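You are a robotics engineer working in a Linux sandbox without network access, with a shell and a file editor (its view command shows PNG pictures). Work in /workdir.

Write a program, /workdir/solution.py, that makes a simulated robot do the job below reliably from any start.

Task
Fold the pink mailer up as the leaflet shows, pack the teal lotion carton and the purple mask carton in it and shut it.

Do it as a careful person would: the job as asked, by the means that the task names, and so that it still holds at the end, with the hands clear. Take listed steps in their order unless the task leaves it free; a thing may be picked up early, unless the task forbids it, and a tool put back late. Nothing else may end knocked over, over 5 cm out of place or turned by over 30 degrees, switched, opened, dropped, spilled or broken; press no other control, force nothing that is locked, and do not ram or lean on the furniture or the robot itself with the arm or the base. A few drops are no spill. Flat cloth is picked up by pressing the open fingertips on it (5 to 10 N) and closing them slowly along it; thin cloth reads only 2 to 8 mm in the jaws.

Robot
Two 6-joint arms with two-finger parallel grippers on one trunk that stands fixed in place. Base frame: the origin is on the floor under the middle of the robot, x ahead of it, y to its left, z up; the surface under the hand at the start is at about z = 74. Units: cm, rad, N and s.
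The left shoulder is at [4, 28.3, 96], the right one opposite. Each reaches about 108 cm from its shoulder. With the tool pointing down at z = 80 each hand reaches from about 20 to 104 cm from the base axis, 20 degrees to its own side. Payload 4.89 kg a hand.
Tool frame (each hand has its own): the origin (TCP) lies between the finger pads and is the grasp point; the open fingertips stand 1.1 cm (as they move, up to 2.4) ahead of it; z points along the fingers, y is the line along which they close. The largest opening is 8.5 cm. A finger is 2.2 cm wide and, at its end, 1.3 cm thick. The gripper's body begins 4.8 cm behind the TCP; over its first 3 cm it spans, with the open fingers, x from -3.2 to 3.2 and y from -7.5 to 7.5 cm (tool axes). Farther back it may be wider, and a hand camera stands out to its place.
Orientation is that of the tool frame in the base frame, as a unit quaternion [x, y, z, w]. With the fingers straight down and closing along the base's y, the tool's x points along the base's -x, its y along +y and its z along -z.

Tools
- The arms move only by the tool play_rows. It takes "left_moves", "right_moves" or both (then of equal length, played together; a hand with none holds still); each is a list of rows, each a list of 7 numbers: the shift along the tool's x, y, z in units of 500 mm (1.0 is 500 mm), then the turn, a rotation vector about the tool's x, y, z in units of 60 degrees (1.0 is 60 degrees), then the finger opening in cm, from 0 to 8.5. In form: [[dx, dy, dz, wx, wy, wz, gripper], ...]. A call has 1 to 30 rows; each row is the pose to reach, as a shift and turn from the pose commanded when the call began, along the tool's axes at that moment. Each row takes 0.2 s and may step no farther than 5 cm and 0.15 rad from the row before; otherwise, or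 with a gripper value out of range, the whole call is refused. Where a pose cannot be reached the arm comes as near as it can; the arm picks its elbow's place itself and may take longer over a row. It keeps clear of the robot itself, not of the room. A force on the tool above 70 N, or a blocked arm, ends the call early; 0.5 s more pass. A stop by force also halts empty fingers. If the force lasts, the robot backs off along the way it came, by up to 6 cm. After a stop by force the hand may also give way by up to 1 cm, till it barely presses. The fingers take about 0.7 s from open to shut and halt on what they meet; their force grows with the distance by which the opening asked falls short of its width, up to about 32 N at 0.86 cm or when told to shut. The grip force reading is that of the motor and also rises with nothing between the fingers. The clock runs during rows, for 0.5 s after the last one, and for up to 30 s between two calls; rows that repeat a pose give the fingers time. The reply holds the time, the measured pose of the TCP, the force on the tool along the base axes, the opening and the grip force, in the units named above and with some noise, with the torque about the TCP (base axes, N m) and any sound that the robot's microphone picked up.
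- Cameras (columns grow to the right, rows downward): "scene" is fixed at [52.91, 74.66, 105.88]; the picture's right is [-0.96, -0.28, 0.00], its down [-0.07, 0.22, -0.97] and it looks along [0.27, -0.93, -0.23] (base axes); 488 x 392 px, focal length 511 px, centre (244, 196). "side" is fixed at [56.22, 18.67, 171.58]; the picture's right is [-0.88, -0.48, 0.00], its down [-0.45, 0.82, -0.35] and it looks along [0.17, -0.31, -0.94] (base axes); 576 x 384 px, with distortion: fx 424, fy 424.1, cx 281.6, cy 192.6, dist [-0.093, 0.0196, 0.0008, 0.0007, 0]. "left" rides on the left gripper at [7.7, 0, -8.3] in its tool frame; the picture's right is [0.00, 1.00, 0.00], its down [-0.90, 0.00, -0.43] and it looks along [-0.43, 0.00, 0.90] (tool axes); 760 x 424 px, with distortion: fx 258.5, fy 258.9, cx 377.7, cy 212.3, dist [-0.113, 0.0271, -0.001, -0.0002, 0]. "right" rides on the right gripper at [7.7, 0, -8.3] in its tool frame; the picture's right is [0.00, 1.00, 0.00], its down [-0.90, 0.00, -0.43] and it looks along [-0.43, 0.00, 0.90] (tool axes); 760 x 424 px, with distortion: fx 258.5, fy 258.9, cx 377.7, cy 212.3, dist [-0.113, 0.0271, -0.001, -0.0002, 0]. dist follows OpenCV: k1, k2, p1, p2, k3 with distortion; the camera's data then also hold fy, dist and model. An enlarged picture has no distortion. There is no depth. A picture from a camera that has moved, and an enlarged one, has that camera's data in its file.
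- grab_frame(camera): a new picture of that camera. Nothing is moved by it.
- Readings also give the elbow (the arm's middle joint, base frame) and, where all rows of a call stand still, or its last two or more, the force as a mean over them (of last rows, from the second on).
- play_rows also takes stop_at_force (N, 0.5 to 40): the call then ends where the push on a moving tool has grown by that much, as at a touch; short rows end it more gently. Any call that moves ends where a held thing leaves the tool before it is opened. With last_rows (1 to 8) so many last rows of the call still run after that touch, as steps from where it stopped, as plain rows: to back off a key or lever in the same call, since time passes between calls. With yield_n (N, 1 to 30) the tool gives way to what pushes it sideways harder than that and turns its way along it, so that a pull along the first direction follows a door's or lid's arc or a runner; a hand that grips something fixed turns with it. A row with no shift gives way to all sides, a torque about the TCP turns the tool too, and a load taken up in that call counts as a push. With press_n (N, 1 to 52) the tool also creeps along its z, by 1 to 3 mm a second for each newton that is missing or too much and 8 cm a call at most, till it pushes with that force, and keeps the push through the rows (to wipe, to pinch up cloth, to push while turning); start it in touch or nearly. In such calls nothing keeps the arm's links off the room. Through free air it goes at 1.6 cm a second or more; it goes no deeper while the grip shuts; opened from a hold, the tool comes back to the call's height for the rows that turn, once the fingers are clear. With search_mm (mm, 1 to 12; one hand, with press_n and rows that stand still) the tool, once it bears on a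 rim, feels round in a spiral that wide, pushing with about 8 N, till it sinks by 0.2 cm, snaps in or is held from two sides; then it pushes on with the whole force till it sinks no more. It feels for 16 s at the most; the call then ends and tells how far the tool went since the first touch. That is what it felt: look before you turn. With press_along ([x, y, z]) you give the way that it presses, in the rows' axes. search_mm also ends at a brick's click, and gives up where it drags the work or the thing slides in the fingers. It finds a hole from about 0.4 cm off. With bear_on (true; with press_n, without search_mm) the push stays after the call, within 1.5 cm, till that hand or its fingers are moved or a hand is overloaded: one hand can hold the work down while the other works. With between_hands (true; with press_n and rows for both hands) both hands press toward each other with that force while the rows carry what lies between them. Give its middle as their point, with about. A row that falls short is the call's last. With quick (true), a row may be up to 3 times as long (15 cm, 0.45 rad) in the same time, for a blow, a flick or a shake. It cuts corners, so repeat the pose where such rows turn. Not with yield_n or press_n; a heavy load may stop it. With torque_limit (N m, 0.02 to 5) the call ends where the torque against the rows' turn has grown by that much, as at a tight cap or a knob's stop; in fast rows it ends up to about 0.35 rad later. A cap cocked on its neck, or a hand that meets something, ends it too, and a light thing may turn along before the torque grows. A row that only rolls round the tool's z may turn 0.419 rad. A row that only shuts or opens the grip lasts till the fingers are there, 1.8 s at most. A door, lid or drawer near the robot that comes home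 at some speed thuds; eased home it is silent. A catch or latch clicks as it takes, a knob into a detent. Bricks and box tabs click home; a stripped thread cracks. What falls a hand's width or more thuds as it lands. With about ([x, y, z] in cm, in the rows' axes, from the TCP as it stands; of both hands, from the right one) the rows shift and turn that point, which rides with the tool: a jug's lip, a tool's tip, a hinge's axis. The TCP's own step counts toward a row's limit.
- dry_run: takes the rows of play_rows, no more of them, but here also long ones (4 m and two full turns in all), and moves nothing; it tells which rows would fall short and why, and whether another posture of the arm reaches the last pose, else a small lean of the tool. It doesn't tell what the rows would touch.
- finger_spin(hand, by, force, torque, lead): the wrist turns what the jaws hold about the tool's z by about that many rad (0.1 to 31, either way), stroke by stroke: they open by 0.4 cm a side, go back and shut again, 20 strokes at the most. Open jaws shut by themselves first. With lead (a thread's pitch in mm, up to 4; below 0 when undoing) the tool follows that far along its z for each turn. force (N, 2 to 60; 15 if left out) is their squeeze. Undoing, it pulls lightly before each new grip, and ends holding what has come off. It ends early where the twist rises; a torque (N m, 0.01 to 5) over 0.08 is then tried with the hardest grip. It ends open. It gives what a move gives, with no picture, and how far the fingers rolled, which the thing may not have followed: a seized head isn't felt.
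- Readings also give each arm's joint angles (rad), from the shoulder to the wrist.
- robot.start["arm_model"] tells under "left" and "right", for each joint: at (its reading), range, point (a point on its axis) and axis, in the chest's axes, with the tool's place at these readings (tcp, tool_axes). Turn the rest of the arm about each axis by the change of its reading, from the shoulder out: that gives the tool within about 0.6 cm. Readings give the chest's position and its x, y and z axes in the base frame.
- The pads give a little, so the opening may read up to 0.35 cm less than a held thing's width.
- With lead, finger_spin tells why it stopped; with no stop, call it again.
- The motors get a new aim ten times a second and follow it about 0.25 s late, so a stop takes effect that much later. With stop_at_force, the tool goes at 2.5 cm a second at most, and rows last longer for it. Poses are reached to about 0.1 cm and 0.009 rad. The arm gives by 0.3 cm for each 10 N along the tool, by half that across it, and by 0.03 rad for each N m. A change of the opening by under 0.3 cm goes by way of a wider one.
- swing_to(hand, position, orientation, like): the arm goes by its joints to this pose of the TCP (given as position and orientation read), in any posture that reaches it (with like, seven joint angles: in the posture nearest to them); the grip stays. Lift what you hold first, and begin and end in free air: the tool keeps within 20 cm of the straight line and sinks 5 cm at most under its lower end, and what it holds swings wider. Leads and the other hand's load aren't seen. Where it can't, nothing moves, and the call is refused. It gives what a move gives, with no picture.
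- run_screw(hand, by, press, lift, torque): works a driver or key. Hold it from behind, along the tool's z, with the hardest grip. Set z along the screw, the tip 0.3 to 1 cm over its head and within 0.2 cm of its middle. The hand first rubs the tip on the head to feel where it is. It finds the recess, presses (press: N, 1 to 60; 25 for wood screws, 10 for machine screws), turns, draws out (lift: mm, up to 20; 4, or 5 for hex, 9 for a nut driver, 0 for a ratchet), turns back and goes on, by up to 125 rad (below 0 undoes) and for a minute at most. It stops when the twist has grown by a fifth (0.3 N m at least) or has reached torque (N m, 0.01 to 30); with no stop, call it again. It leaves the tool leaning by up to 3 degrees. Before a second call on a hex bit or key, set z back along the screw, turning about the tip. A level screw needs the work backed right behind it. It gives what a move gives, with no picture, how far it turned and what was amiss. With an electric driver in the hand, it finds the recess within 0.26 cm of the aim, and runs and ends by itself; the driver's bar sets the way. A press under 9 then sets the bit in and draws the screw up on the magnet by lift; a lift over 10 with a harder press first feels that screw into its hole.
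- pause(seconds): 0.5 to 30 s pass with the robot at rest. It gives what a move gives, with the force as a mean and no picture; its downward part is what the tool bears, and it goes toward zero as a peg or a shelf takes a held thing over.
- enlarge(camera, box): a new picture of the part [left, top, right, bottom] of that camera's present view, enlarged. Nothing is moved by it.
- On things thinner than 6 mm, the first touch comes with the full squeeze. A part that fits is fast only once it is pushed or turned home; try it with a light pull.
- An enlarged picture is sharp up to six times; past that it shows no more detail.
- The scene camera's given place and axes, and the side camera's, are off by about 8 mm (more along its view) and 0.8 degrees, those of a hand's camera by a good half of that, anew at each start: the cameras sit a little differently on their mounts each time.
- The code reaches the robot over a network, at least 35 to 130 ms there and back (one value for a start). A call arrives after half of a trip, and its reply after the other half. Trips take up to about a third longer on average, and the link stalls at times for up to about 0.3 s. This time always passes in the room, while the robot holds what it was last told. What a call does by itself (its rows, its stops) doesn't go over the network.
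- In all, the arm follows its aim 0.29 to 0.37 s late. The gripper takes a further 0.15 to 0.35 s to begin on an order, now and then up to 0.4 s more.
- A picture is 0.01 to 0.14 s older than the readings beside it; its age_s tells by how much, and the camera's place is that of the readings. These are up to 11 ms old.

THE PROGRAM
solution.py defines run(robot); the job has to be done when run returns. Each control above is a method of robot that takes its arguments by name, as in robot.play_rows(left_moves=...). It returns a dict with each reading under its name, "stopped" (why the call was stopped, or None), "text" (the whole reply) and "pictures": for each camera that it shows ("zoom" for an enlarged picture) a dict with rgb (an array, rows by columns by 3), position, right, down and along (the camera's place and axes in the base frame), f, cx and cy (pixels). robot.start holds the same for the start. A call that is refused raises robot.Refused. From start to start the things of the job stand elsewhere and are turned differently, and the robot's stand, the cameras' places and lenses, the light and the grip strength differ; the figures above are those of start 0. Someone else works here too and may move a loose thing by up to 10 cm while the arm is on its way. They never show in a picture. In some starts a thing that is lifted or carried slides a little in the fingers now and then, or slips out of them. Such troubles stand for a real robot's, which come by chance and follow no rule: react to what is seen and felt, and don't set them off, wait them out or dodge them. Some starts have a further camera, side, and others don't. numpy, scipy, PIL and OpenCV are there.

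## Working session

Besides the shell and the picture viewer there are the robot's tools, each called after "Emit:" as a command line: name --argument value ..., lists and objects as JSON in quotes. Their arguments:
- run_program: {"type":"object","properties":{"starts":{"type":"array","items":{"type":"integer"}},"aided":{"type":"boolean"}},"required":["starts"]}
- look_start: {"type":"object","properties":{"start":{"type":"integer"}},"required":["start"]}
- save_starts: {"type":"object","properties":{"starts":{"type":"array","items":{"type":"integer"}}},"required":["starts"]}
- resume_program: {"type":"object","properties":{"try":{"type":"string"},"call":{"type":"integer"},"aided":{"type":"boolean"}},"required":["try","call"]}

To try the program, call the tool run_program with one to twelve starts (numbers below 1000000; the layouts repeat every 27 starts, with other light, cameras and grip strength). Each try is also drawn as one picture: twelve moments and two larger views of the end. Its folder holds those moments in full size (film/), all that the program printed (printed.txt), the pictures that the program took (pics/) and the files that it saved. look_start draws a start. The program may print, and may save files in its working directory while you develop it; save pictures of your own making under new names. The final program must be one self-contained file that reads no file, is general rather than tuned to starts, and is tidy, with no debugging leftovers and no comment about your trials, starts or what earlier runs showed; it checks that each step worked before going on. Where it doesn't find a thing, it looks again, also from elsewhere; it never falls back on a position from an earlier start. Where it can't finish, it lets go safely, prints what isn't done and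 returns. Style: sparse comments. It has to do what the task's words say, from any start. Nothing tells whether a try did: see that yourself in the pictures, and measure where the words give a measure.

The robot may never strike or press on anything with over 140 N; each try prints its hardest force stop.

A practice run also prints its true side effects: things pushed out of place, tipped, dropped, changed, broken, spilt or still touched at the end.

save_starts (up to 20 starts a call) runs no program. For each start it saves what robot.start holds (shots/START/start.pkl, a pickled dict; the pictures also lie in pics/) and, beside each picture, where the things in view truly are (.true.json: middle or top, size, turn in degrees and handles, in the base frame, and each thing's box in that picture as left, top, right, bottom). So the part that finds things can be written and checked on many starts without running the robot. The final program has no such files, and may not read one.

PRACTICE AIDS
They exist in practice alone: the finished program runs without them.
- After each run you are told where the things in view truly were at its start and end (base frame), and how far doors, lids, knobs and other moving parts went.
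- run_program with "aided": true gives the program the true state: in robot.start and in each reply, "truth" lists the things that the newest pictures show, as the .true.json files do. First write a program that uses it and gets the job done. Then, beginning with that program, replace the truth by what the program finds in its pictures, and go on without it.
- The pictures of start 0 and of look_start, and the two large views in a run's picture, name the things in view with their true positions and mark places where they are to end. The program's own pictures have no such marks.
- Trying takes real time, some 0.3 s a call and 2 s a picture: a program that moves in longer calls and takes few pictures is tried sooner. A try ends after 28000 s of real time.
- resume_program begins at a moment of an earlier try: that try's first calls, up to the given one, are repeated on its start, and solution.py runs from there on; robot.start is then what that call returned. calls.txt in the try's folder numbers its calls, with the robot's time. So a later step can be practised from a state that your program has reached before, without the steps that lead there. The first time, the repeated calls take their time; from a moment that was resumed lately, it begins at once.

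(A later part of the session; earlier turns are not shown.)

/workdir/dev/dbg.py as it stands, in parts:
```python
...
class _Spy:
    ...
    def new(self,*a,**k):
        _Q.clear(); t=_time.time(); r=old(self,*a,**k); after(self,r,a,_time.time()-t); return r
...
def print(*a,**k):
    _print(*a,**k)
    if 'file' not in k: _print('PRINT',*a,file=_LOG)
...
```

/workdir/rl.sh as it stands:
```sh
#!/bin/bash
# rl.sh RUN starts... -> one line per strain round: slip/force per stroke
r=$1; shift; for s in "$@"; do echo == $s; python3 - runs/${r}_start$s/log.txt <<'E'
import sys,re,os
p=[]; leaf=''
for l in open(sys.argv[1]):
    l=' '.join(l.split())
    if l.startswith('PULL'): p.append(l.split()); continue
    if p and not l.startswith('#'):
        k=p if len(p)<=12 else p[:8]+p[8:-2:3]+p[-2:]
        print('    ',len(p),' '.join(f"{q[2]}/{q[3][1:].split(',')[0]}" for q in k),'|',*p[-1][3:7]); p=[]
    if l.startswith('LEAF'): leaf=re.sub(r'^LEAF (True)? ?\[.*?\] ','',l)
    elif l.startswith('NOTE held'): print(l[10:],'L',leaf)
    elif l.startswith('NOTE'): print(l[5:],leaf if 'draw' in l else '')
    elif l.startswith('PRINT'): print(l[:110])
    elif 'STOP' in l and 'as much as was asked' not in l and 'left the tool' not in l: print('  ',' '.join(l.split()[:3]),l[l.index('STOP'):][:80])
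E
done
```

View /workdir/m.png

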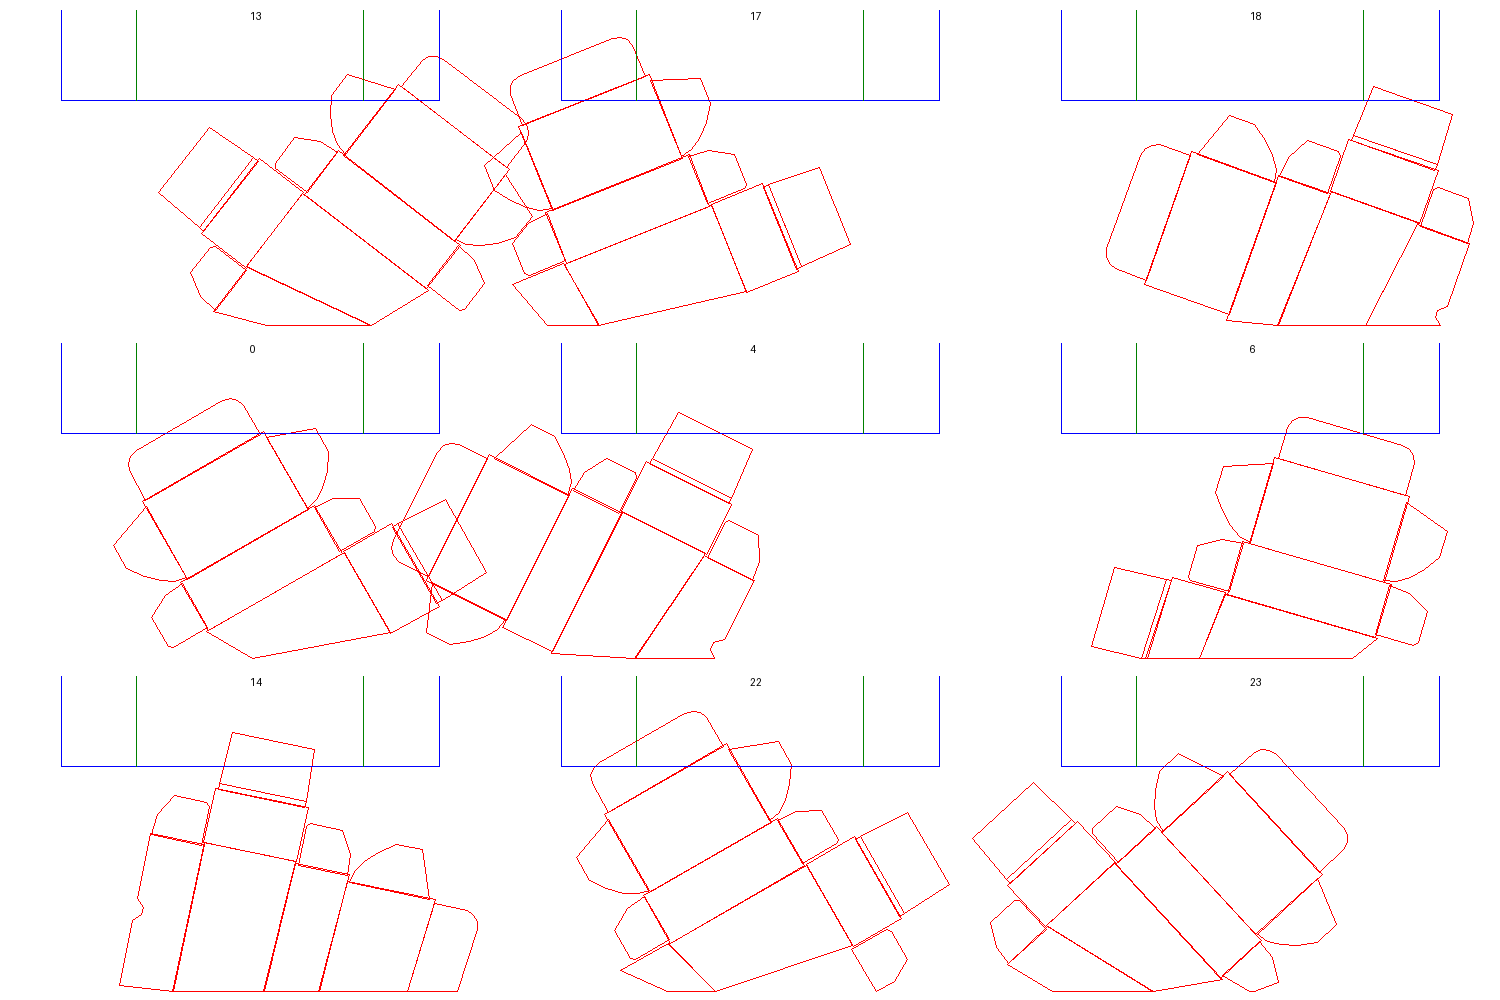

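```bash
cd /workdir; for s in 4 14; do grep -E "PULL|NOTE held" runs/063_start$s/log.txt | awk '/PULL/{printf "%s %s %s %s| ", $3,$4,$5,$6; next} {print ""; print}' | cut -c1-520; done; grep -n "STOP" runs/063_start{4,18,23}/log.txt | grep slide | cut -c1-260
```

```text
  NOTE held left t 72 [56. -1.] [-1.6  0.1] skew 20 [-1.8 32.5] str 56
-9:0.6 P16,-16,-1,6 g0.31 M0.7| -9:1.2 P24,-24,-1,12 g0.31 M-0.1| -9:1.5 P36,-36,-2,16 g0.31 M-0.6| -9:1.9 P38,-38,-2,18 g0.31 M-0.3| -19:2.3 P38,-39,0,17 g0.44 M0.4| -28:3.1 P36,-38,2,14 g0.35 M-0.2| -34:3.7 P39,-40,3,16 g0.35 M-0.6| -25:4.1 P42,-42,2,12 g0.40 M-1.9| -15:4.9 P41,-42,-1,12 g0.26 M-1.6| -6:5.0 P53,-53,-2,10 g0.65 M-1.6| -16:5.4 P47,-47,3,11 g0.48 M-1.5| -25:5.8 P50,-49,4,16 g0.53 M-1.6| -34:6.2 P50,-50,4,18 g0.54 M-0.2| 
  NOTE held left t 103 [50.  0.] [-2.2 -0. ] skew -22 [ 3.5 35. ] str 56
7:0.6 P16,-17,1,6 g0.33 M-0.8| 7:1.1 P26,-26,0,10 g0.28 M-0.7| 7:1.5 P37,-37,-0,14 g0.40 M0.0| 7:1.8 P39,-39,-0,16 g0.40 M0.0| 16:2.2 P37,-37,-1,16 g0.40 M-1.1| 26:2.9 P38,-39,-2,14 g0.34 M-0.5| 32:3.9 P32,-32,-2,10 g0.32 M0.0| 22:4.4 P41,-43,-5,10 g0.32 M1.7| 13:4.3 P55,-54,-2,11 g0.81 M1.8| 
  NOTE held left t 139 [52. -1.] [ 0.2 -0.2] skew 0 [-2.  37.4] str 54
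0:0.2 P23,-22,0,4 g0.32 M-0.3| 0:0.3 P38,-37,-1,7 g0.33 M-0.2| -10:0.4 P43,-43,-0,5 g0.35 M1.4| -14:0.4 P48,-48,1,4 g0.46 M1.3| -5:0.6 P46,-45,2,6 g0.41 M-0.8| 5:0.6 P53,-53,2,5 g0.55 M-1.9| 14:0.4 P57,-57,-1,5 g0.62 M-1.5| 4:0.7 P49,-49,1,5 g0.54 M0.2| -5:0.7 P54,-54,-2,4 g0.57 M1.9| -14:0.6 P56,-55,1,4 g0.59 M1.5| -5:0.7 P51,-51,2,5 g0.55 M-0.9| 5:0.7 P55,-55,3,4 g0.62 M-1.8| 14:0.5 P57,-57,-1,4 g0.62 M-1.4| 4:0.8 P49,-48,1,4 g0.54 M0.2| -0:1.1 P51,-50,-1,6 g0.56 M1.3| 
  NOTE held left t 182 [55.  1.] [-1.9 -0.1] skew 1 [-2.7 37.4] str 54
0:0.2 P22,-21,-0,3 g0.33 M-0.4| 0:0.4 P36,-35,-0,6 g0.33 M-0.2| 0:0.4 P44,-42,-1,8 g0.35 M-0.3| 10:0.2 P47,-48,2,9 g0.45 M-1.9| 15:0.0 P53,-54,1,10 g0.57 M-2.0| 5:0.4 P42,-41,4,6 g0.36 M-1.5| -4:0.8 P48,-45,2,11 g0.43 M1.2| -13:1.0 P51,-51,7,15 g0.58 M1.1| -4:1.0 P55,-53,8,16 g0.57 M-1.4| 6:0.7 P58,-62,10,12 g0.77 M-2.3| 15:0.3 P59,-63,4,10 g1.69 M-2.1| 
  NOTE held left t 214 [55.  1.] [-2.   0.3] skew 0 [-2.  37.3] str 50
0:0.2 P22,-21,-0,4 g0.32 M-0.1| 0:0.4 P37,-35,-1,8 g0.32 M-0.1| 0:0.5 P43,-40,-1,9 g0.32 M-0.1| -10:0.5 P44,-44,-1,4 g0.39 M1.4| -14:0.4 P49,-49,0,5 g0.49 M1.4| -5:0.6 P47,-46,1,7 g0.40 M-0.7| 5:0.5 P51,-52,2,5 g0.61 M-1.6| 14:0.3 P52,-53,0,4 g0.61 M-1.4| 4:0.5 P48,-47,-0,6 g0.47 M0.3| -5:0.4 P51,-51,-2,5 g0.58 M1.6| -14:0.2 P53,-52,-0,4 g0.61 M1.4| -5:0.4 P47,-46,1,5 g0.40 M-0.6| 5:0.4 P49,-49,2,4 g0.54 M-1.7| 14:0.4 P51,-51,0,4 g0.54 M-1.3| 4:0.5 P48,-48,-2,2 g0.46 M0.9| -0:0.4 P51,-51,-5,2 g0.61 M1.7| 
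  NOTE held left t 248 [55.  1.] [-2.   0.4] skew 1 [-2.7 37.4] str 50
0:0.2 P23,-21,-0,3 g0.28 M-0.2| 0:0.4 P37,-36,-1,8 g0.29 M-0.3| 0:0.4 P43,-41,-1,9 g0.29 M-0.3| 10:0.4 P45,-45,-1,6 g0.35 M-1.4| 14:0.3 P50,-50,-2,5 g0.54 M-1.4| 5:0.6 P45,-45,-2,7 g0.41 M0.7| -5:0.5 P51,-49,-3,4 g0.57 M1.3| -14:0.4 P53,-52,-2,4 g0.57 M1.4| -4:0.5 P47,-46,-0,7 g0.38 M-0.2| 5:0.6 P50,-50,1,4 g0.50 M-2.1| 14:0.5 P52,-52,-1,4 g0.60 M-1.4| 5:0.6 P47,-47,-2,6 g0.46 M0.4| -5:0.6 P50,-49,-3,4 g0.55 M1.2| -14:0.6 P51,-51,-1,4 g0.55 M1.3| -4:0.7 P48,-48,-1,6 g0.46 M-0.5| 0:0.7 P49,-49,1,7 g0.48 M-1.5| 
  NOTE held left t 285 [55.  1.] [-2.1  0.3] skew 1 [-2.4 37.4] str 50

  NOTE held left t 73 [66. 23.] [-1.9 -0.3] skew 16 [-1.8 32.4] str 56
-5:0.6 P15,-16,0,5 g0.28 M0.3| -5:1.1 P25,-25,-1,10 g0.28 M0.1| -5:1.6 P35,-34,-2,12 g0.28 M-0.2| -5:2.0 P38,-38,-2,14 g0.42 M-0.2| -15:2.6 P34,-35,1,14 g0.29 M0.2| -24:3.6 P34,-35,4,16 g0.33 M0.3| -30:4.4 P35,-36,4,18 g0.33 M0.0| -21:4.8 P43,-44,3,17 g0.33 M-1.7| -11:5.5 P42,-40,2,14 g0.33 M-1.6| -2:5.5 P54,-54,1,12 g0.72 M-1.9| -12:5.9 P47,-47,4,14 g0.44 M-1.8| -21:6.5 P45,-46,4,18 g0.40 M-1.3| 
  NOTE held left t 110 [54. 26.] [-3.9 -0.2] skew -17 [ 3.6 35.4] str 54
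1:0.6 P16,-17,-0,7 g0.29 M-0.4| 1:1.1 P25,-25,0,11 g0.31 M0.1| 1:1.7 P34,-34,-1,17 g0.31 M0.2| 1:2.1 P38,-39,-1,18 g0.36 M0.3| 11:2.3 P40,-42,-2,20 g0.36 M-0.5| 20:2.9 P40,-41,-2,15 g0.32 M-0.1| 26:4.2 P29,-29,-3,13 g0.32 M0.5| 17:4.1 P47,-48,-2,14 g0.32 M1.7| 
  NOTE held left t 147 [56. 23.] [ 1.1 -0.1] skew 23 [-3.7 35. ] str 54
-8:0.6 P16,-16,-2,5 g0.33 M0.6| -8:1.3 P22,-22,-1,8 g0.33 M0.8| -8:1.9 P31,-31,-2,11 g0.33 M0.2| -8:2.2 P38,-39,-2,15 g0.37 M-0.4| -17:2.7 P37,-38,0,14 g0.41 M0.1| -27:3.5 P36,-36,3,21 g0.39 M0.3| -33:4.2 P39,-41,4,23 g0.30 M-0.2| -23:4.7 P40,-40,1,18 g0.34 M-1.4| -14:4.5 P57,-56,-1,20 g0.34 M-2.2| 
  NOTE held left t 190 [47. 26.] [ 0.9 -0.2] skew 1 [-4.4 37.3] str 54
0:0.5 P17,-15,1,6 g0.24 M-0.6| 0:1.0 P27,-25,1,10 g0.34 M-1.1| 0:1.3 P40,-36,1,11 g0.34 M-1.1| 10:1.0 P48,-49,-0,13 g0.34 M-1.9| 16:0.7 P54,-57,-1,13 g0.41 M-2.2| 6:1.1 P44,-43,3,10 g0.33 M-1.7| -3:1.5 P47,-44,2,12 g0.33 M0.2| -12:1.6 P53,-51,6,17 g0.39 M1.1| 
  NOTE held left t 231 [50. 30.] [-2.6 -0.2] skew 1 [-4.6 37.5] str 54
0:0.4 P19,-17,0,5 g0.29 M-0.0| 0:0.7 P32,-30,-0,9 g0.29 M-0.2| 0:1.0 P40,-37,-1,10 g0.34 M-0.3| 10:0.9 P45,-47,0,13 g0.34 M-1.9| 16:0.5 P56,-58,-1,13 g0.44 M-2.3| 7:0.9 P42,-42,3,9 g0.32 M-1.6| -3:1.3 P47,-45,1,14 g0.32 M0.7| -12:1.5 P52,-51,4,16 g0.44 M1.0| 
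  NOTE held left t 264 [50. 31.] [-2.8 -0.1] skew 1 [-4.6 37.6] str 54
runs/063_start4/log.txt:15:#14 t28 slide:1186 l[75.  18.7 77. ] r[ 69.1 -14.7  77.2] lF[ 0. -1.  3.]g0.01 rF[-0.  3.  6.]g1.09 | [71.2, -4.5, 74.2] -18 t1 F=1 B=-1 rfe=1 lfe=1 rt=1   STOP stopped in row 15 (right hand): the force on the tool passed its limit a
runs/063_start4/log.txt:26:#23 t44 slide:1186 l[74.1 18.1 77. ] r[ 70.3 -15.5  77. ] lF[-1.  0.  1.]g0.01 rF[-2.  0.  3.]g0.00 | [69.3, -5.1, 74.2] -16 t1 rfe=1 lfe=1 ro=1   STOP stopped in row 11 (right hand): the force on the tool passed its limit at 70 N (t
runs/063_start18/log.txt:15:#14 t29 slide:1186 l[72.2  5.  77. ] r[ 75.  -25.3  77.1] lF[ 0. -0.  1.]g0.00 rF[0. 4. 6.]g0.96 | [74.0, -14.8, 74.3] -15 t1 F=1 B=-2 L=1 rfe=1 lfe=1 rt=1 ri=2   STOP stopped in row 15 (right hand): the force on the tool passed its
runs/063_start23/log.txt:32:#29 t50 slide:1186 l[78.  32.7 76.9] r[78.5 11.3 77. ] lF[-2.  1. 10.]g0.00 rF[-0. -0.  2.]g0.00 | [81.7, 23.1, 74.1] -144 t0 L=1 rfe=1 lfe=1   STOP stopped in row 6 (left hand): the force on the tool passed its limit at 70 N (the r
```

```bash
cd /workdir; ./rl.sh 062 4 14 | cut -c1-220 | awk '/^==/{n=0} n++<16' | grep -v ^draw; for s in 4 14; do echo == 060 $s; grep -E "NOTE held|LEAF|PRINT" runs/060_start$s/log.txt | cut -c1-100 | tr -s ' ' | head -24 | paste - - ; done; grep -n "inner" dev/see.py | head
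```

```text
== 4
   #14 t29 slide:1200 STOP stopped in row 14 (right hand): the force on the tool passed its limit at 7
left t 79 [56. -1.] [-2. 0.1] skew 21 [-1.8 32.4] rise 12 grip 16.1 L [87.86 -16.56] -83.2 [-7.5 5.3]
     21 0.3/8 0.7/14 1.0/19 1.0/24 1.4/20 1.0/31 1.4/22 1.5/25 2.1/16 2.4/28 3.4/17 3.3/31 3.5/31 4.2/18 | P18,-5,13 g0.55 M0.6 A-4
left t 133 [54. -4.] [-1.6 0.2] skew 27 [-1.7 33.2] rise 12 grip 28.2 L [88.55 -16.65] -72.1 [-7.6 4.8]
     6 0.5/16 1.1/22 1.9/25 2.4/31 3.2/30 3.5/36 | P36,-14,20 g1.67 M1.6 A-7
left t 163 [53. -8.] [-1.5 0.4] skew 26 [-1.7 33.3] rise 12 grip 27.8 L [88.39 -17.26] -68.3 [-8.2 4.6]
PRINT free the blank from the leaflet: the card is not between the fingers
left t 192 [ 54. -10.] [-2.2 -0.1] skew 28 [-1.7 33.1] rise 12 grip 28.1 L [91.20 -16.52] -60.9 [-7.9 4.9]
     2 0.7/11 1.0/23 | P23,-6,10 g0.33 M0.9 A-5
PRINT free the blank from the leaflet: a move was stopped: out of reach
right t 231 [ 58. -17.] [-3.9 -0. ] skew 13 [-1.9 32.2] rise 12 grip 28.1 L [93.93 -17.92] -62.2 [-8.7 5.3]
regrip 
== 14
left t 75 [66. 23.] [-1.9 -0.4] skew 16 [-1.8 32.4] rise 12 grip 35.7 L [95.30 9.59] -98.7 [0.3 5.3]
   #71 t119 strain:1058 STOP stopped in row 8 (right hand): the force on the tool passed its limit at 70
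     14 0.5/16 1.1/24 2.3/21 3.1/24 4.1/24 4.8/29 5.4/33 5.7/39 6.1/41 6.9/44 7.4/39 9.2/15 | P15,-6,8 g0.50 M0.3 A-2
left t 130 [53. 23.] [-1.1 0.4] skew 29 [-1.7 33.1] rise 12 grip 36.0 L [83.21 10.74] -83.8 [-0.3 4.9]
     15 0.8/13 1.4/19 1.7/30 2.2/34 2.8/30 3.2/33 4.4/19 5.6/15 7.4/2 9.9/10 12.0/9 13.4/2 | P2,-2,2 g0.98 M0.1 A-2
left t 185 [40. 22.] [-1.1 1.2] skew 36 [-2.2 33.7] rise 22 grip 36.2 L [75.27 5.67] -69.5 [-9.7 4.2]
     14 0.8/9 1.4/16 2.7/11 2.9/24 4.4/13 4.7/23 6.4/9 6.5/23 8.0/11 10.2/16 11.7/1 11.9/14 | P14,-12,13 g0.96 M0.8 A-8
left t 236 [35. 20.] [-2.1 1.9] skew 39 [-2.4 34.3] rise 22 grip 36.0 L [72.73 8.93] -57.6 [-9.8 3.5]
PRINT free the blank from the leaflet: the card is not between the fingers
PRINT fold the back wall up: the mailer is not found in the shape expected
PRINT Stopped: the mailer is not found in the shape expected. Not done: fold the back wall up.
== 060 4
 LEAF True [0.83] [92.62 -15.94] -88.8 [-5.5 3.2]	 LEAF True [0.83] [92.63 -16.50] -87.5 [-5.3 4.4]
 LEAF True [0.91] [86.14 -15.92] -86.3 [-5.4 5. ]	 LEAF True [0.82] [87.69 -16.91] -86.1 [-5.4 5.3]
 NOTE held left t 73 [-0.6 -0.1 0.3] skew 20 [ 0.1 33.1 -0.1]	PRINT free the blank from the leaflet: the blank and the stand are not both seen
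 LEAF True [0.92] [85.43 -13.72] -77.8 [-6.1 5.1]	PRINT fold the back wall up: could not free the blank from the leaflet
 LEAF True [0.81] [90.57 -15.02] -74.3 [-5.9 5.1]	 NOTE held left t 172 [-0.3 -0.3 0.3] skew 27 [ 0.2 33.8 -0.1]
 LEAF True [0.73] [87.18 -10.13] -71.7 [-12.2 6. ]	 NOTE held left t 218 [1.8 0.3 0.3] skew 36 [-1.9 31.6 -0.1]
PRINT free the blank from the leaflet: the blank and the stand are not both seen	 LEAF True [0.82] [86.80 -7.93] -82.6 [-6.9 4.9]
PRINT fold the back wall up: could not free the blank from the leaflet	PRINT fold the back wall up: a move was stopped: stopped in row 21 (left hand): the force on the too
PRINT Stopped: could not fold the back wall up. Not done: fold the back wall up.	
== 060 14
 LEAF True [0.8] [99.31 12.43] -98.5 [2.3 3.7]	 LEAF True [0.96] [97.09 12.12] -98.8 [2.1 4.6]
 LEAF True [0.95] [93.62 11.65] -99.0 [2. 5.]	 LEAF True [0.77] [95.18 9.01] -99.6 [1.9 5.5]
 NOTE held left t 74 [-0.9 -0.3 0.3] skew 16 [ 0.1 32.7 -0.1]	 LEAF True [0.79] [77.19 16.99] -85.7 [2.5 4.4]
 NOTE held left t 122 [-0.8 0.9 0.3] skew 25 [ 0.1 34.4 -0.1]	PRINT free the blank from the leaflet: the blank and the stand are not both seen
 LEAF True [0.89] [79.54 15.75] -75.8 [-5.8 4.3]	PRINT fold the back wall up: the mailer is not found in the shape expected
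PRINT Stopped: the mailer is not found in the shape expected. Not done: fold the back wall up.	
22:                ('inner', name + ' top', [(15.6, -4.92), (21.47, -4.62), (21.47, 4.62), (15.6, 4.92)])):
```

```bash
cd /workdir; ls runs/063_start4/pics | grep png | tr '\n' ' ' | tail -c 400; python3 - <<'E'
from PIL import Image
import glob
P='runs/063_start4/pics/'
fs=sorted(glob.glob(P+'*_right.png'))[-3:]; sc=sorted(glob.glob(P+'*_scene.png'))[-2:]
print(fs,sc)
W=Image.new('RGB',(1500,1000))
W.paste(Image.open(fs[0]).resize((900,502)),(0,0)); W.paste(Image.open(fs[1]).crop((280,120,580,287)).resize((900,502),Image.LANCZOS),(0,500))
W.paste(Image.open(sc[0]).resize((600,482)),(900,0)); W.paste(Image.open(sc[1]).resize((600,482)),(900,500)); W.save('m.png')
E
```

```text
.png 021_left.png 022_right.png 032_left.png 033_right.png 036_left.png 037_right.png 050_right.png 072_scene.png 073_left.png 078_right.png 103_scene.png 104_left.png 108_right.png 139_scene.png 140_left.png 144_right.png 166_scene.png 167_left.png 171_right.png 193_scene.png 194_left.png 198_right.png 223_scene.png 224_left.png 228_right.png 232_left.png 233_right.png 236_left.png 237_right.png ['runs/063_start4/pics/228_right.png', 'runs/063_start4/pics/233_right.png', 'runs/063_start4/pics/237_right.png'] ['runs/063_start4/pics/193_scene.png', 'runs/063_start4/pics/223_scene.png']
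```

View /workdir/m.png

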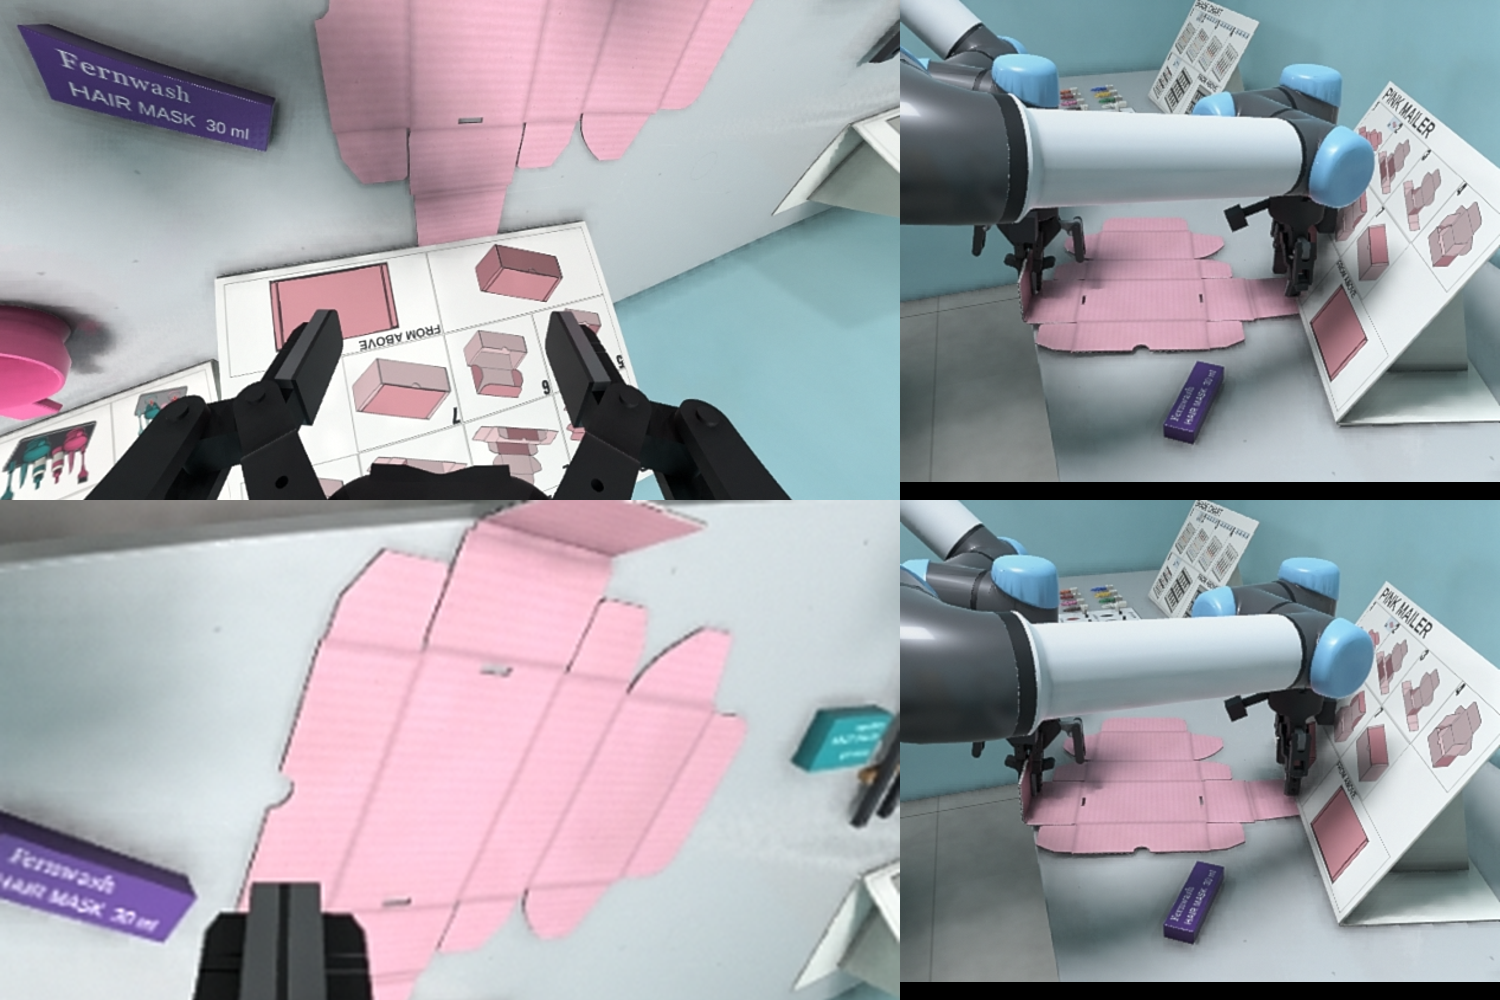

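```bash
cd /workdir; ls; ls dev; wc -l dev/core.py dev/see.py dev/job.py; sed -n 330,620p dev/job.py
```

```text
__pycache__
c1.py
c2.py
chk.py
ck2.py
clr.py
dev
geo.py
last.sh
lay.py
leaflets.pkl
lg.sh
m.png
m1.png
m1_1.png
m1_2.png
m2.png
mk.sh
mock.py
mont.py
mx.sh
o27.py
ortho.py
pics
reach.py
rel.py
rl.sh
runs
shots
solution.py
st.sh
start0
summ.py
t1.py
t10.py
t11.py
t12.py
t13.py
t14.py
t15.py
t16.py
t17.py
t18.py
t19.py
t2.py
t20.py
t21.py
t22.py
t23.py
t3.py
t4.py
t5.py
t6.py
t7.py
t8.py
t9.py
tb.py
tl.sh
v1.py
vt.py
wl.sh
aid.py
core.py
dbg.py
e1.py
e2.py
e3.py
e4.py
e5.py
e6.py
e7.py
e8.py
e9.py
fallback_053.py
job.py
job_v44.py
job_v47.py
job_v53.py
job_v54.py
job_v58.py
job_v59.py
job_v60.py
job_v61.py
job_v62.py
kin.py
lib0.py
main.py
p1.py
s1.py
s2.py
see.py
see_v53.py
steps.py
steps_old.py
x1.py
x2.py
x3.py
x4.py
x5.py
x6.py
x7.py
x8.py
x9.py
  229 dev/core.py
  327 dev/see.py
 1017 dev/job.py
 1573 total
        view, = self.look(hand)
        self.stand_by(frame.side)
        x, y = np.meshgrid(np.arange(-7.75, 8, .5), np.arange(-4.75, 5, .5))
        opening = box.origin + np.dstack([x, y, 0 * x + 6.2]) @ box.axes.T
        return sample(view.colours[carton.colour][0], view.project(opening)).sum() / 4 > 6

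    def pack(self, carton):
        def packed():
            if self.is_inside(carton, self.locate()):
                return True
            self.find_carton(carton, self.views)

        self.see_carton(carton, self.views, 14)
        self.persist(f'pack the {carton.name}', lambda: self.put_in(carton), packed, 4)
        del self.cartons[carton]

    # Freeing the blank from the leaflet's stand

    def catch(self, beyond=-.5):
        """Where along the stand the blank reaches under it, and how deep."""
        if self.leaflet:
            x, y, _ = place_of(self.leaflet).local(MAILER.rim(self.mailer)).T
            under = (np.abs(x) < LEAFLET.width / 2) & (y > beyond)
            if under.any():
                depth = y[under].max()
                ends = x[under & (y > min(.2, depth - .1)) & ((y < 1.2) | (np.abs(x) > LEAFLET.width / 2 - .7))]
                middle = (ends.min() + ends.max()) / 2 if len(ends) else x[under].mean()
                return np.clip(x[under][y[under].argmax()], middle - 2, middle + 2), depth

    def catch_point(self):
        return place_of(self.leaflet).at(self.catch()[0], 0, 0)

    def crease(self, wall):
        """Frame on the middle of a wall's crease, its y pointing into the blank."""
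        blank, (_, point, (x, y), _) = place_of(self.mailer), PANELS[wall]
        return Place(blank.at(*point, CARD / 2), blank.yaw + np.degrees(np.arctan2(x, -y)))

    def far_wall(self):
        def merit(crease):
            return crease.dir(0, 1, 0) @ (unit(self.catch_point() - crease.origin) + vec(.5, 0, 0))

        return max(HANDLES, key=lambda wall: merit(self.crease(wall)))

    def handle(self, wall):
        """Point of the crease from which the pull is nearly square to the wall."""
        crease, half = self.crease(wall), HANDLES[wall]
        x, y, _ = crease.local(self.catch_point())
        slant = np.tan(np.radians(.3 * wrap(self.leaflet['yaw'] - crease.yaw)))
        low, high = (-half, half - 3.5) if slant > 0 else (3.5 - half, half)
        return Place(crease.at(np.clip(x + y * slant, low, high), 0, 0), crease.yaw)

    def see_both(self):
        bent = [{wall: angle} for wall in HANDLES if self.mailer.get(wall) for angle in (55, 18)]
        self.locate(*bent)
        if not (self.see_leaflet(self.views) or self.see_leaflet(self.tour(SURVEY[:1]))):
            raise Trouble('the leaflet is not seen')

    def shortfall(self, wall):
        handle = self.handle(wall)
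        return handle.at(0, -2.4, 0)[0] + abs(handle.dir(1.1, 0, 0)[0]) + .5 - self.edge

    def draw_out(self, wall):
        """Slide the blank, and the stand with it, until the wall overhangs the table."""
        x, y = Plan.local(place_of(self.leaflet))
        both = Plan.cover(MAILER, self.mailer) | (np.abs(x) < LEAFLET.width / 2) & (y > 0) & (y < LEAFLET.depth)
        swept = np.any([np.roll(both, -cells, 1) for cells in range(0, 2 * int(max(self.shortfall(wall), 0)) + 8, 2)], axis=0)
        for carton, state in list(self.cartons.items()):
            if swept[Plan.cover(carton, state)].any():
                self.set_aside(carton, Plan.distance(swept) < 3)
        for extra in range(3, 9):
            _log('  NOTE draw', wall, self.catch() and round(self.shortfall(wall), 1))
            if not self.catch() or self.shortfall(wall) < 0:
                return
            blank = place_of(self.mailer)
            self.slide(Place(blank.origin - vec(1.1 * self.shortfall(wall) + extra, 0, 0), blank.yaw), caught=True)
            self.leaflet['x'] += (self.mailer['x'] - blank.origin[0]) / 2
            self.see_both()
        raise Trouble('the blank does not slide')

    def take_wall(self, wall, side):
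        """Bend the overhanging wall upright and seat the fingertips in its crease, where it cannot pull out."""
        arms, hand = self.arms, HAND[side]
        frame, then, origin = self.handle(wall).on(side), arms.last['time'], self.crease(wall).origin
        arms.go(hand, shifted(on_wall(frame, 3, .2, 50, OPEN), 9 * UP), settle=1)
        self.see_mailer(self.look())
        moved = self.crease(wall).origin - origin
        if np.linalg.norm(moved) > 5:
            raise Trouble('the mailer has moved')
        moved *= 1 + 4.5 / (arms.last['time'] - then + 1)
        frame = Place(frame.origin + moved, self.crease(wall).yaw, side)
        out = max(.4, (frame.origin[0] + abs(frame.dir(1.1, 0, 0)[0]) + .4 - self.edge) / frame.dir(0, 1, 0)[0] - 3)
        self.mailer[wall] = 100
        arms.go(hand, on_wall(frame, 3, .2, 50, OPEN))
        arms.go(hand, on_wall(frame, out, .2, 50, OPEN), on_wall(frame, .6, 1.5, 50, 7.5), on_wall(frame, 1.4, 2, 50), step=.7, settle=2)
        arms.grip(hand, SHUT)
        seat = Place(np.maximum(frame.origin, [self.edge + 2.5, -99, 0]), frame.yaw, side)
        arms.go(hand, on_wall(frame, 0, 3.4, 90), on_wall(seat, 0, 3.4, 90), step=1, turn=.1)
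        self.pinch(hand)
        arms.go(hand, on_wall(seat, 0, 3.4, 90, .9), on_wall(seat, 0, 3.4, 90, .9), on_wall(seat, 0, -.15, 90, .9), step=.5, settle=2)
        self.seat(seat)
        self.move_both(seat.origin - self.handle(wall).origin)

    def retake_wall(self, frame):
        """Take the raised wall anew, from above or from elsewhere along its crease."""
        arms, hand, wide = self.arms, HAND[frame.side], on_wall(frame, .7, .6, 85, 8)
        across, _, height = frame.local(arms.fingertips(hand))
        arms.go(hand, shifted(wide, frame.dir(across, 0, 0) if height < 3 else 8 * UP), settle=3)
        arms.go(hand, wide, on_wall(frame, 0, .2, 90), step=1.5, settle=1)
        self.seat(frame)

    def seat(self, frame):
        self.pinch(HAND[frame.side])
        self.arms.go(HAND[frame.side], on_wall(frame, 0, -.1 if frame.origin[0] > self.edge + 1 else .3, 100), turn=.1)
        self.grasp = frame

    def move_both(self, by):
        for state in (self.mailer, self.leaflet):
            state.update(x=state['x'] + by[0], y=state['y'] + by[1])

    def draw_by(self, distance):
        """Move the held blank, and the stand with it, toward the robot."""
        frame = Place(self.grasp.origin - vec(distance, 0, 0), self.grasp.yaw, self.grasp.side)
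        self.arms.go(HAND[frame.side], on_wall(self.grasp, 0, .4, 100), on_wall(frame, 0, .4, 100), step=1.2)
        self.seat(frame)

    def watch(self, along):
        """Look at blank and stand while one hand holds the wall."""
        arms, side = self.arms, -self.grasp.side
        board = place_of(self.leaflet).on(side)
        beside = 10 + max(board.local(self.grasp.origin)[0], side * along)
        for back in (13, 22):
            arms.rest({HAND[side]: [tip(board.at(beside + back - 13, -back, 5 + back), board.tool(-45, 25), OPEN)]})
            views = self.look(HAND[side])
            if self.see_mailer(views, good=.4) and self.see_leaflet(views):
                return
        raise Trouble('the blank and the stand are not both seen')

    def reach_board(self, turns):
        """Pose of the free hand on the board, astride the catch; first moves the work to where that is in reach."""
        side, along = -self.grasp.side, np.clip(self.catch()[0], -15.5, 15.5)
        for nearer in np.arange(min(self.grasp.origin[0] - self.edge - 2.5, 0), 15, 2):
            for lean, twist, height in BOARD_POSES[:2 if self.mailer.get('front') else None]:
                pose, by = on_board(self.leaflet, along, height, lean, twist * side, OPEN), vec(-nearer, 0, 0)
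                if self.arms.reaches(HAND[side], *[shifted(swung(pose, self.catch_point(), UP, t), by + vec(1, 0, 0)) for t in turns]):
                    if abs(nearer) > .5:
                        self.draw_by(nearer)
                        self.move_both(by)
                    return shifted(pose, by)
        raise Trouble('the leaflet is out of reach')

    def strain(self):
        """Draw the held wall back while the free hand stops the board and twists it to and fro about the catch."""
        arms, holder, hand = self.arms, HAND[self.grasp.side], HAND[-self.grasp.side]
        ahead, way = place_of(self.leaflet).dir(0, 1, 0), unit((self.catch_point() - self.grasp.origin) * [1, 1, 0])
        square = np.degrees(np.arcsin(np.cross(ahead, way)[2]))
        goals = [square - np.clip(square, -11, 11)] + [square + np.copysign(14, k * square) for k in (1, -1, 1, -1)] + [square]
        pose = self.reach_board((0, *goals[1:3]))
        catch, held, limit = self.catch_point(), shifted(arms.aim[holder], .3 * UP), min(self.catch()[1] + 5, 9)
        arms.go(hand, shifted(pose, 4 * UP - 3 * ahead), shifted(pose, -1.5 * ahead))
        arms.touch(hand, shifted(pose, 1.5 * ahead), step=.5)
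        stop, turn, drawn, step, phase, pulls = arms.aim[hand], 0, 0, 1.6, 0, []
        while phase < len(goals) and len(pulls) < 26:
            turn, drawn = turn + np.clip(goals[phase] - turn, -9.5, 9.5), drawn + step
            stopped = arms.move({holder: [shifted(held, -drawn * way)], hand: [swung(stop, catch, UP, turn)]}, step=.7, turn=.1, settle=2)
            pulls.append(arms.force(holder) @ way)
            _log(f"  PULL {turn:.0f} {turn:.0f}:{drawn - pulls[-1] / 16:.1f} P{pulls[-1]:.0f},{arms.force(hand) @ way:.0f},{arms.force(hand) @ np.cross(UP, way):.0f},{arms.force(hand)[2]:.0f} g{arms.opening(holder):.2f} M{arms.last[hand + '_moment'][2]:.1f} A{arms.force(holder)[2]:.0f}", stopped or '')
            if stopped or arms.opening(holder) > .7:
                self.strength = np.clip(pulls[-1], self.strength - 8, self.strength - 2).clip(34)
            if stopped or not .1 < arms.opening(holder) < 1.3 or drawn > limit or len(pulls) > 2 and max(pulls[-2:]) < 5:
                break
            wanted = min(self.strength, 44 + 5 * phase)
            step = np.clip((wanted - pulls[-1]) / 16, -.6, 1.1)
            if abs(goals[phase] - turn) < .1 and (phase or pulls[-1] > wanted - 6 or len(pulls) > 6):
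                phase += 1
        _log(_snap(self, holder))
        by, ahead = (max(arms.force(holder) @ way, 0) / 16 * way + arms.aim[holder][0] - held[0]) * [1, 1, 0], rz(turn) @ ahead
        arms.go(holder, shifted(held, by), step=1)
        arms.go(hand, shifted(arms.aim[hand], -2 * ahead), shifted(arms.aim[hand], 6 * UP - 4 * ahead), step=2)
        self.grasp = Place(self.grasp.origin + by, self.grasp.yaw, self.grasp.side)
        self.mailer.update(state_of(Place(place_of(self.mailer).origin + by, self.mailer['yaw'])))
        self.leaflet.update(state_of(Place(catch + rz(turn) @ (place_of(self.leaflet).origin - catch), self.leaflet['yaw'] + turn)))

    def pull_free(self):
        """One hand holds the blank by the wall opposite the catch while the other works the stand off it."""
        arms, wall = self.arms, next((wall for wall in HANDLES if self.mailer.get(wall)), self.far_wall())
        raised = self.mailer.get(wall, 0) > 35
        if not raised:
            self.draw_out(wall)
        if not self.catch():
            return
        along, depths = self.catch()[0], []
        side = 1 if .8 * place_of(self.leaflet).at(along, -14, 0)[1] > self.handle(wall).origin[1] else -1
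        if raised:
            self.retake_wall(self.handle(wall).on(side))
            self.mailer[wall] = 100
        else:
            self.take_wall(wall, side)
        while True:
            self.watch(along)
            _log('  NOTE held', HAND[side], 't', round(arms.last['time']), self.grasp.origin[:2].round(), self.crease(wall).local(self.grasp.origin)[:2].round(1), 'skew', round(wrap(self.leaflet['yaw'] - self.crease(wall).yaw)), self.catch() and self.crease(wall).local(self.catch_point())[:2].round(1), 'str', round(self.strength))
            if not self.catch() or len(depths) > 4 and self.catch()[1] > depths[-4] - .4:
                break
            along, depth = self.catch()
            depths.append(depth)
            if not near(self.handle(wall), self.grasp, 2, 7) or not .15 < arms.opening(HAND[side]) < .6:
                self.retake_wall(self.handle(wall).on(side))
                _log('  NOTE regrip')
            self.strain()
        if self.grasp.origin[0] < self.edge + 1:
            self.draw_by(-min(self.edge + 2.5 - self.grasp.origin[0], 30 if self.catch() else self.room()))
        arms.grip(HAND[side], 8)
        arms.shift(HAND[side], 12 * UP)

    def room(self):
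        """How far the blank can go toward the stand."""
        x, y, _ = place_of(self.leaflet).local(MAILER.rim(self.mailer)).T
        return max(-y[np.abs(x) < LEAFLET.width / 2 + 3].max(initial=-30) - 1.5, 0)

    def push_leaflet(self):
        ahead = place_of(self.leaflet).dir(0, 1, 0)
        now, goal = ([on_board(state, 13 * side, 4.5, 45) for side in HAND] for state in (self.leaflet, self.home))
        self.arms.both(*([shifted(pose, 8 * UP - 5 * ahead), shifted(pose, -2 * ahead)] for pose in now))
        self.arms.move({h: [a, shifted(b, -.5 * ahead)] for h, a, b in zip(HANDS, now, goal)}, step=1, stop_at_force=20)
        self.leaflet = {**self.home, 'x': (self.home['x'] + self.leaflet['x']) / 2}
        self.arms.both(*([shifted(self.arms.aim[h], by) for by in (-3 * ahead, 8 * UP - 8 * ahead)] for h in HANDS))

    def flatten(self, wall):
        """One fingertip pins the blank while the other rocks down on the wall that served as a handle."""
        blank, overhang = place_of(self.mailer), self.edge - self.crease(wall).origin[0]
        if overhang > 1:
            return self.slide(Place(blank.origin + vec(overhang + 3, 0, 0), blank.yaw))
        frame = self.crease(wall).on(-1 if self.crease(wall).origin[1] > 0 else 1)
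        arms, hand, flat = self.arms, HAND[frame.side], tip(frame.at(0, .8, -.35), frame.tool(0, 0, 90), 7.5)
        way = [swung(flat, frame.at(0, 5.2, 0), np.cross(frame.dir(0, -1, 0), UP), a) for a in (36, 24, 12, 0)]
        arms.go(hand, shifted(way[0], 10 * UP), shifted(way[0], 2 * UP))
        arms.go(hand, *way, step=.6, turn=.08)
        arms.wait(8)
        self.lift_off(hand)

    def free_blank(self):
        def free():
            self.see_both()
            return not self.catch()

        def back():
            self.see_both()
            return near(place_of(self.leaflet), place_of(self.home), 3.2, 12) or self.leaflet['x'] > self.home['x'] - 1

        if not self.catch():
            return
        try:
            self.persist('free the blank from the leaflet', self.pull_free, free)
        finally:
            if not back():
                self.persist('put the leaflet back', self.push_leaflet, back)
        for wall in HANDLES:
            if self.mailer.get(wall, 0) > 30:
                self.persist('flatten the blank', lambda: self.flatten(wall), lambda: free() and self.mailer[wall] < 30, 4)

    # Moving the mailer

    def plan_stroke(self, blank, goal, haste=1):
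        """Largest part of the way to the goal that two fingertips pressed on the blank can slide it."""
        start, end, turn = blank.at(*MIDDLE), goal.at(*MIDDLE), wrap(goal.yaw - blank.yaw)
        if np.linalg.norm(end - start) > 5 and abs(turn) > 15:
            turn = 0.
        best = None
        for part in np.linspace(1, .1, 10):
            if abs(turn * part) > 62:
                continue
            way = []
            for t in np.linspace(0, part, 9):
                yaw = blank.yaw + turn * t
                way.append(Place(start + (end - start) * t - rz(yaw) @ MIDDLE, yaw))
            tracks = [np.array([w.at(x, y, CARD) for w in way]) for x, y in PRESS_POINTS]
            tracks = [t for t in tracks if t[:, 0].min() > self.edge + 2.5 and t[:, 0].max() < max(self.edge + 30, 86)]
            for a in [t for t in tracks if all(within_reach(-1, p) for p in t)]:
                for b in [t for t in tracks if all(within_reach(1, p) for p in t)]:
                    span = np.linalg.norm(a[0] - b[0])
                    score = part ** haste * min(span, 34) ** 1.5 + .01 * span
                    if (a - b)[:, 1].min() > 15 and (best is None or score > best[0]):
                        best = score, way, (a, b), turn * part
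        if best is None:
            raise Trouble('the blank is out of reach')
        return best[1:]

    def slide(self, goal, caught=False):
        arms, blank = self.arms, place_of(self.mailer)
        way, tracks, turn = self.plan_stroke(blank, goal, 3 if caught else 1)
        ways = []
        for side, track in zip(HAND, tracks):
```

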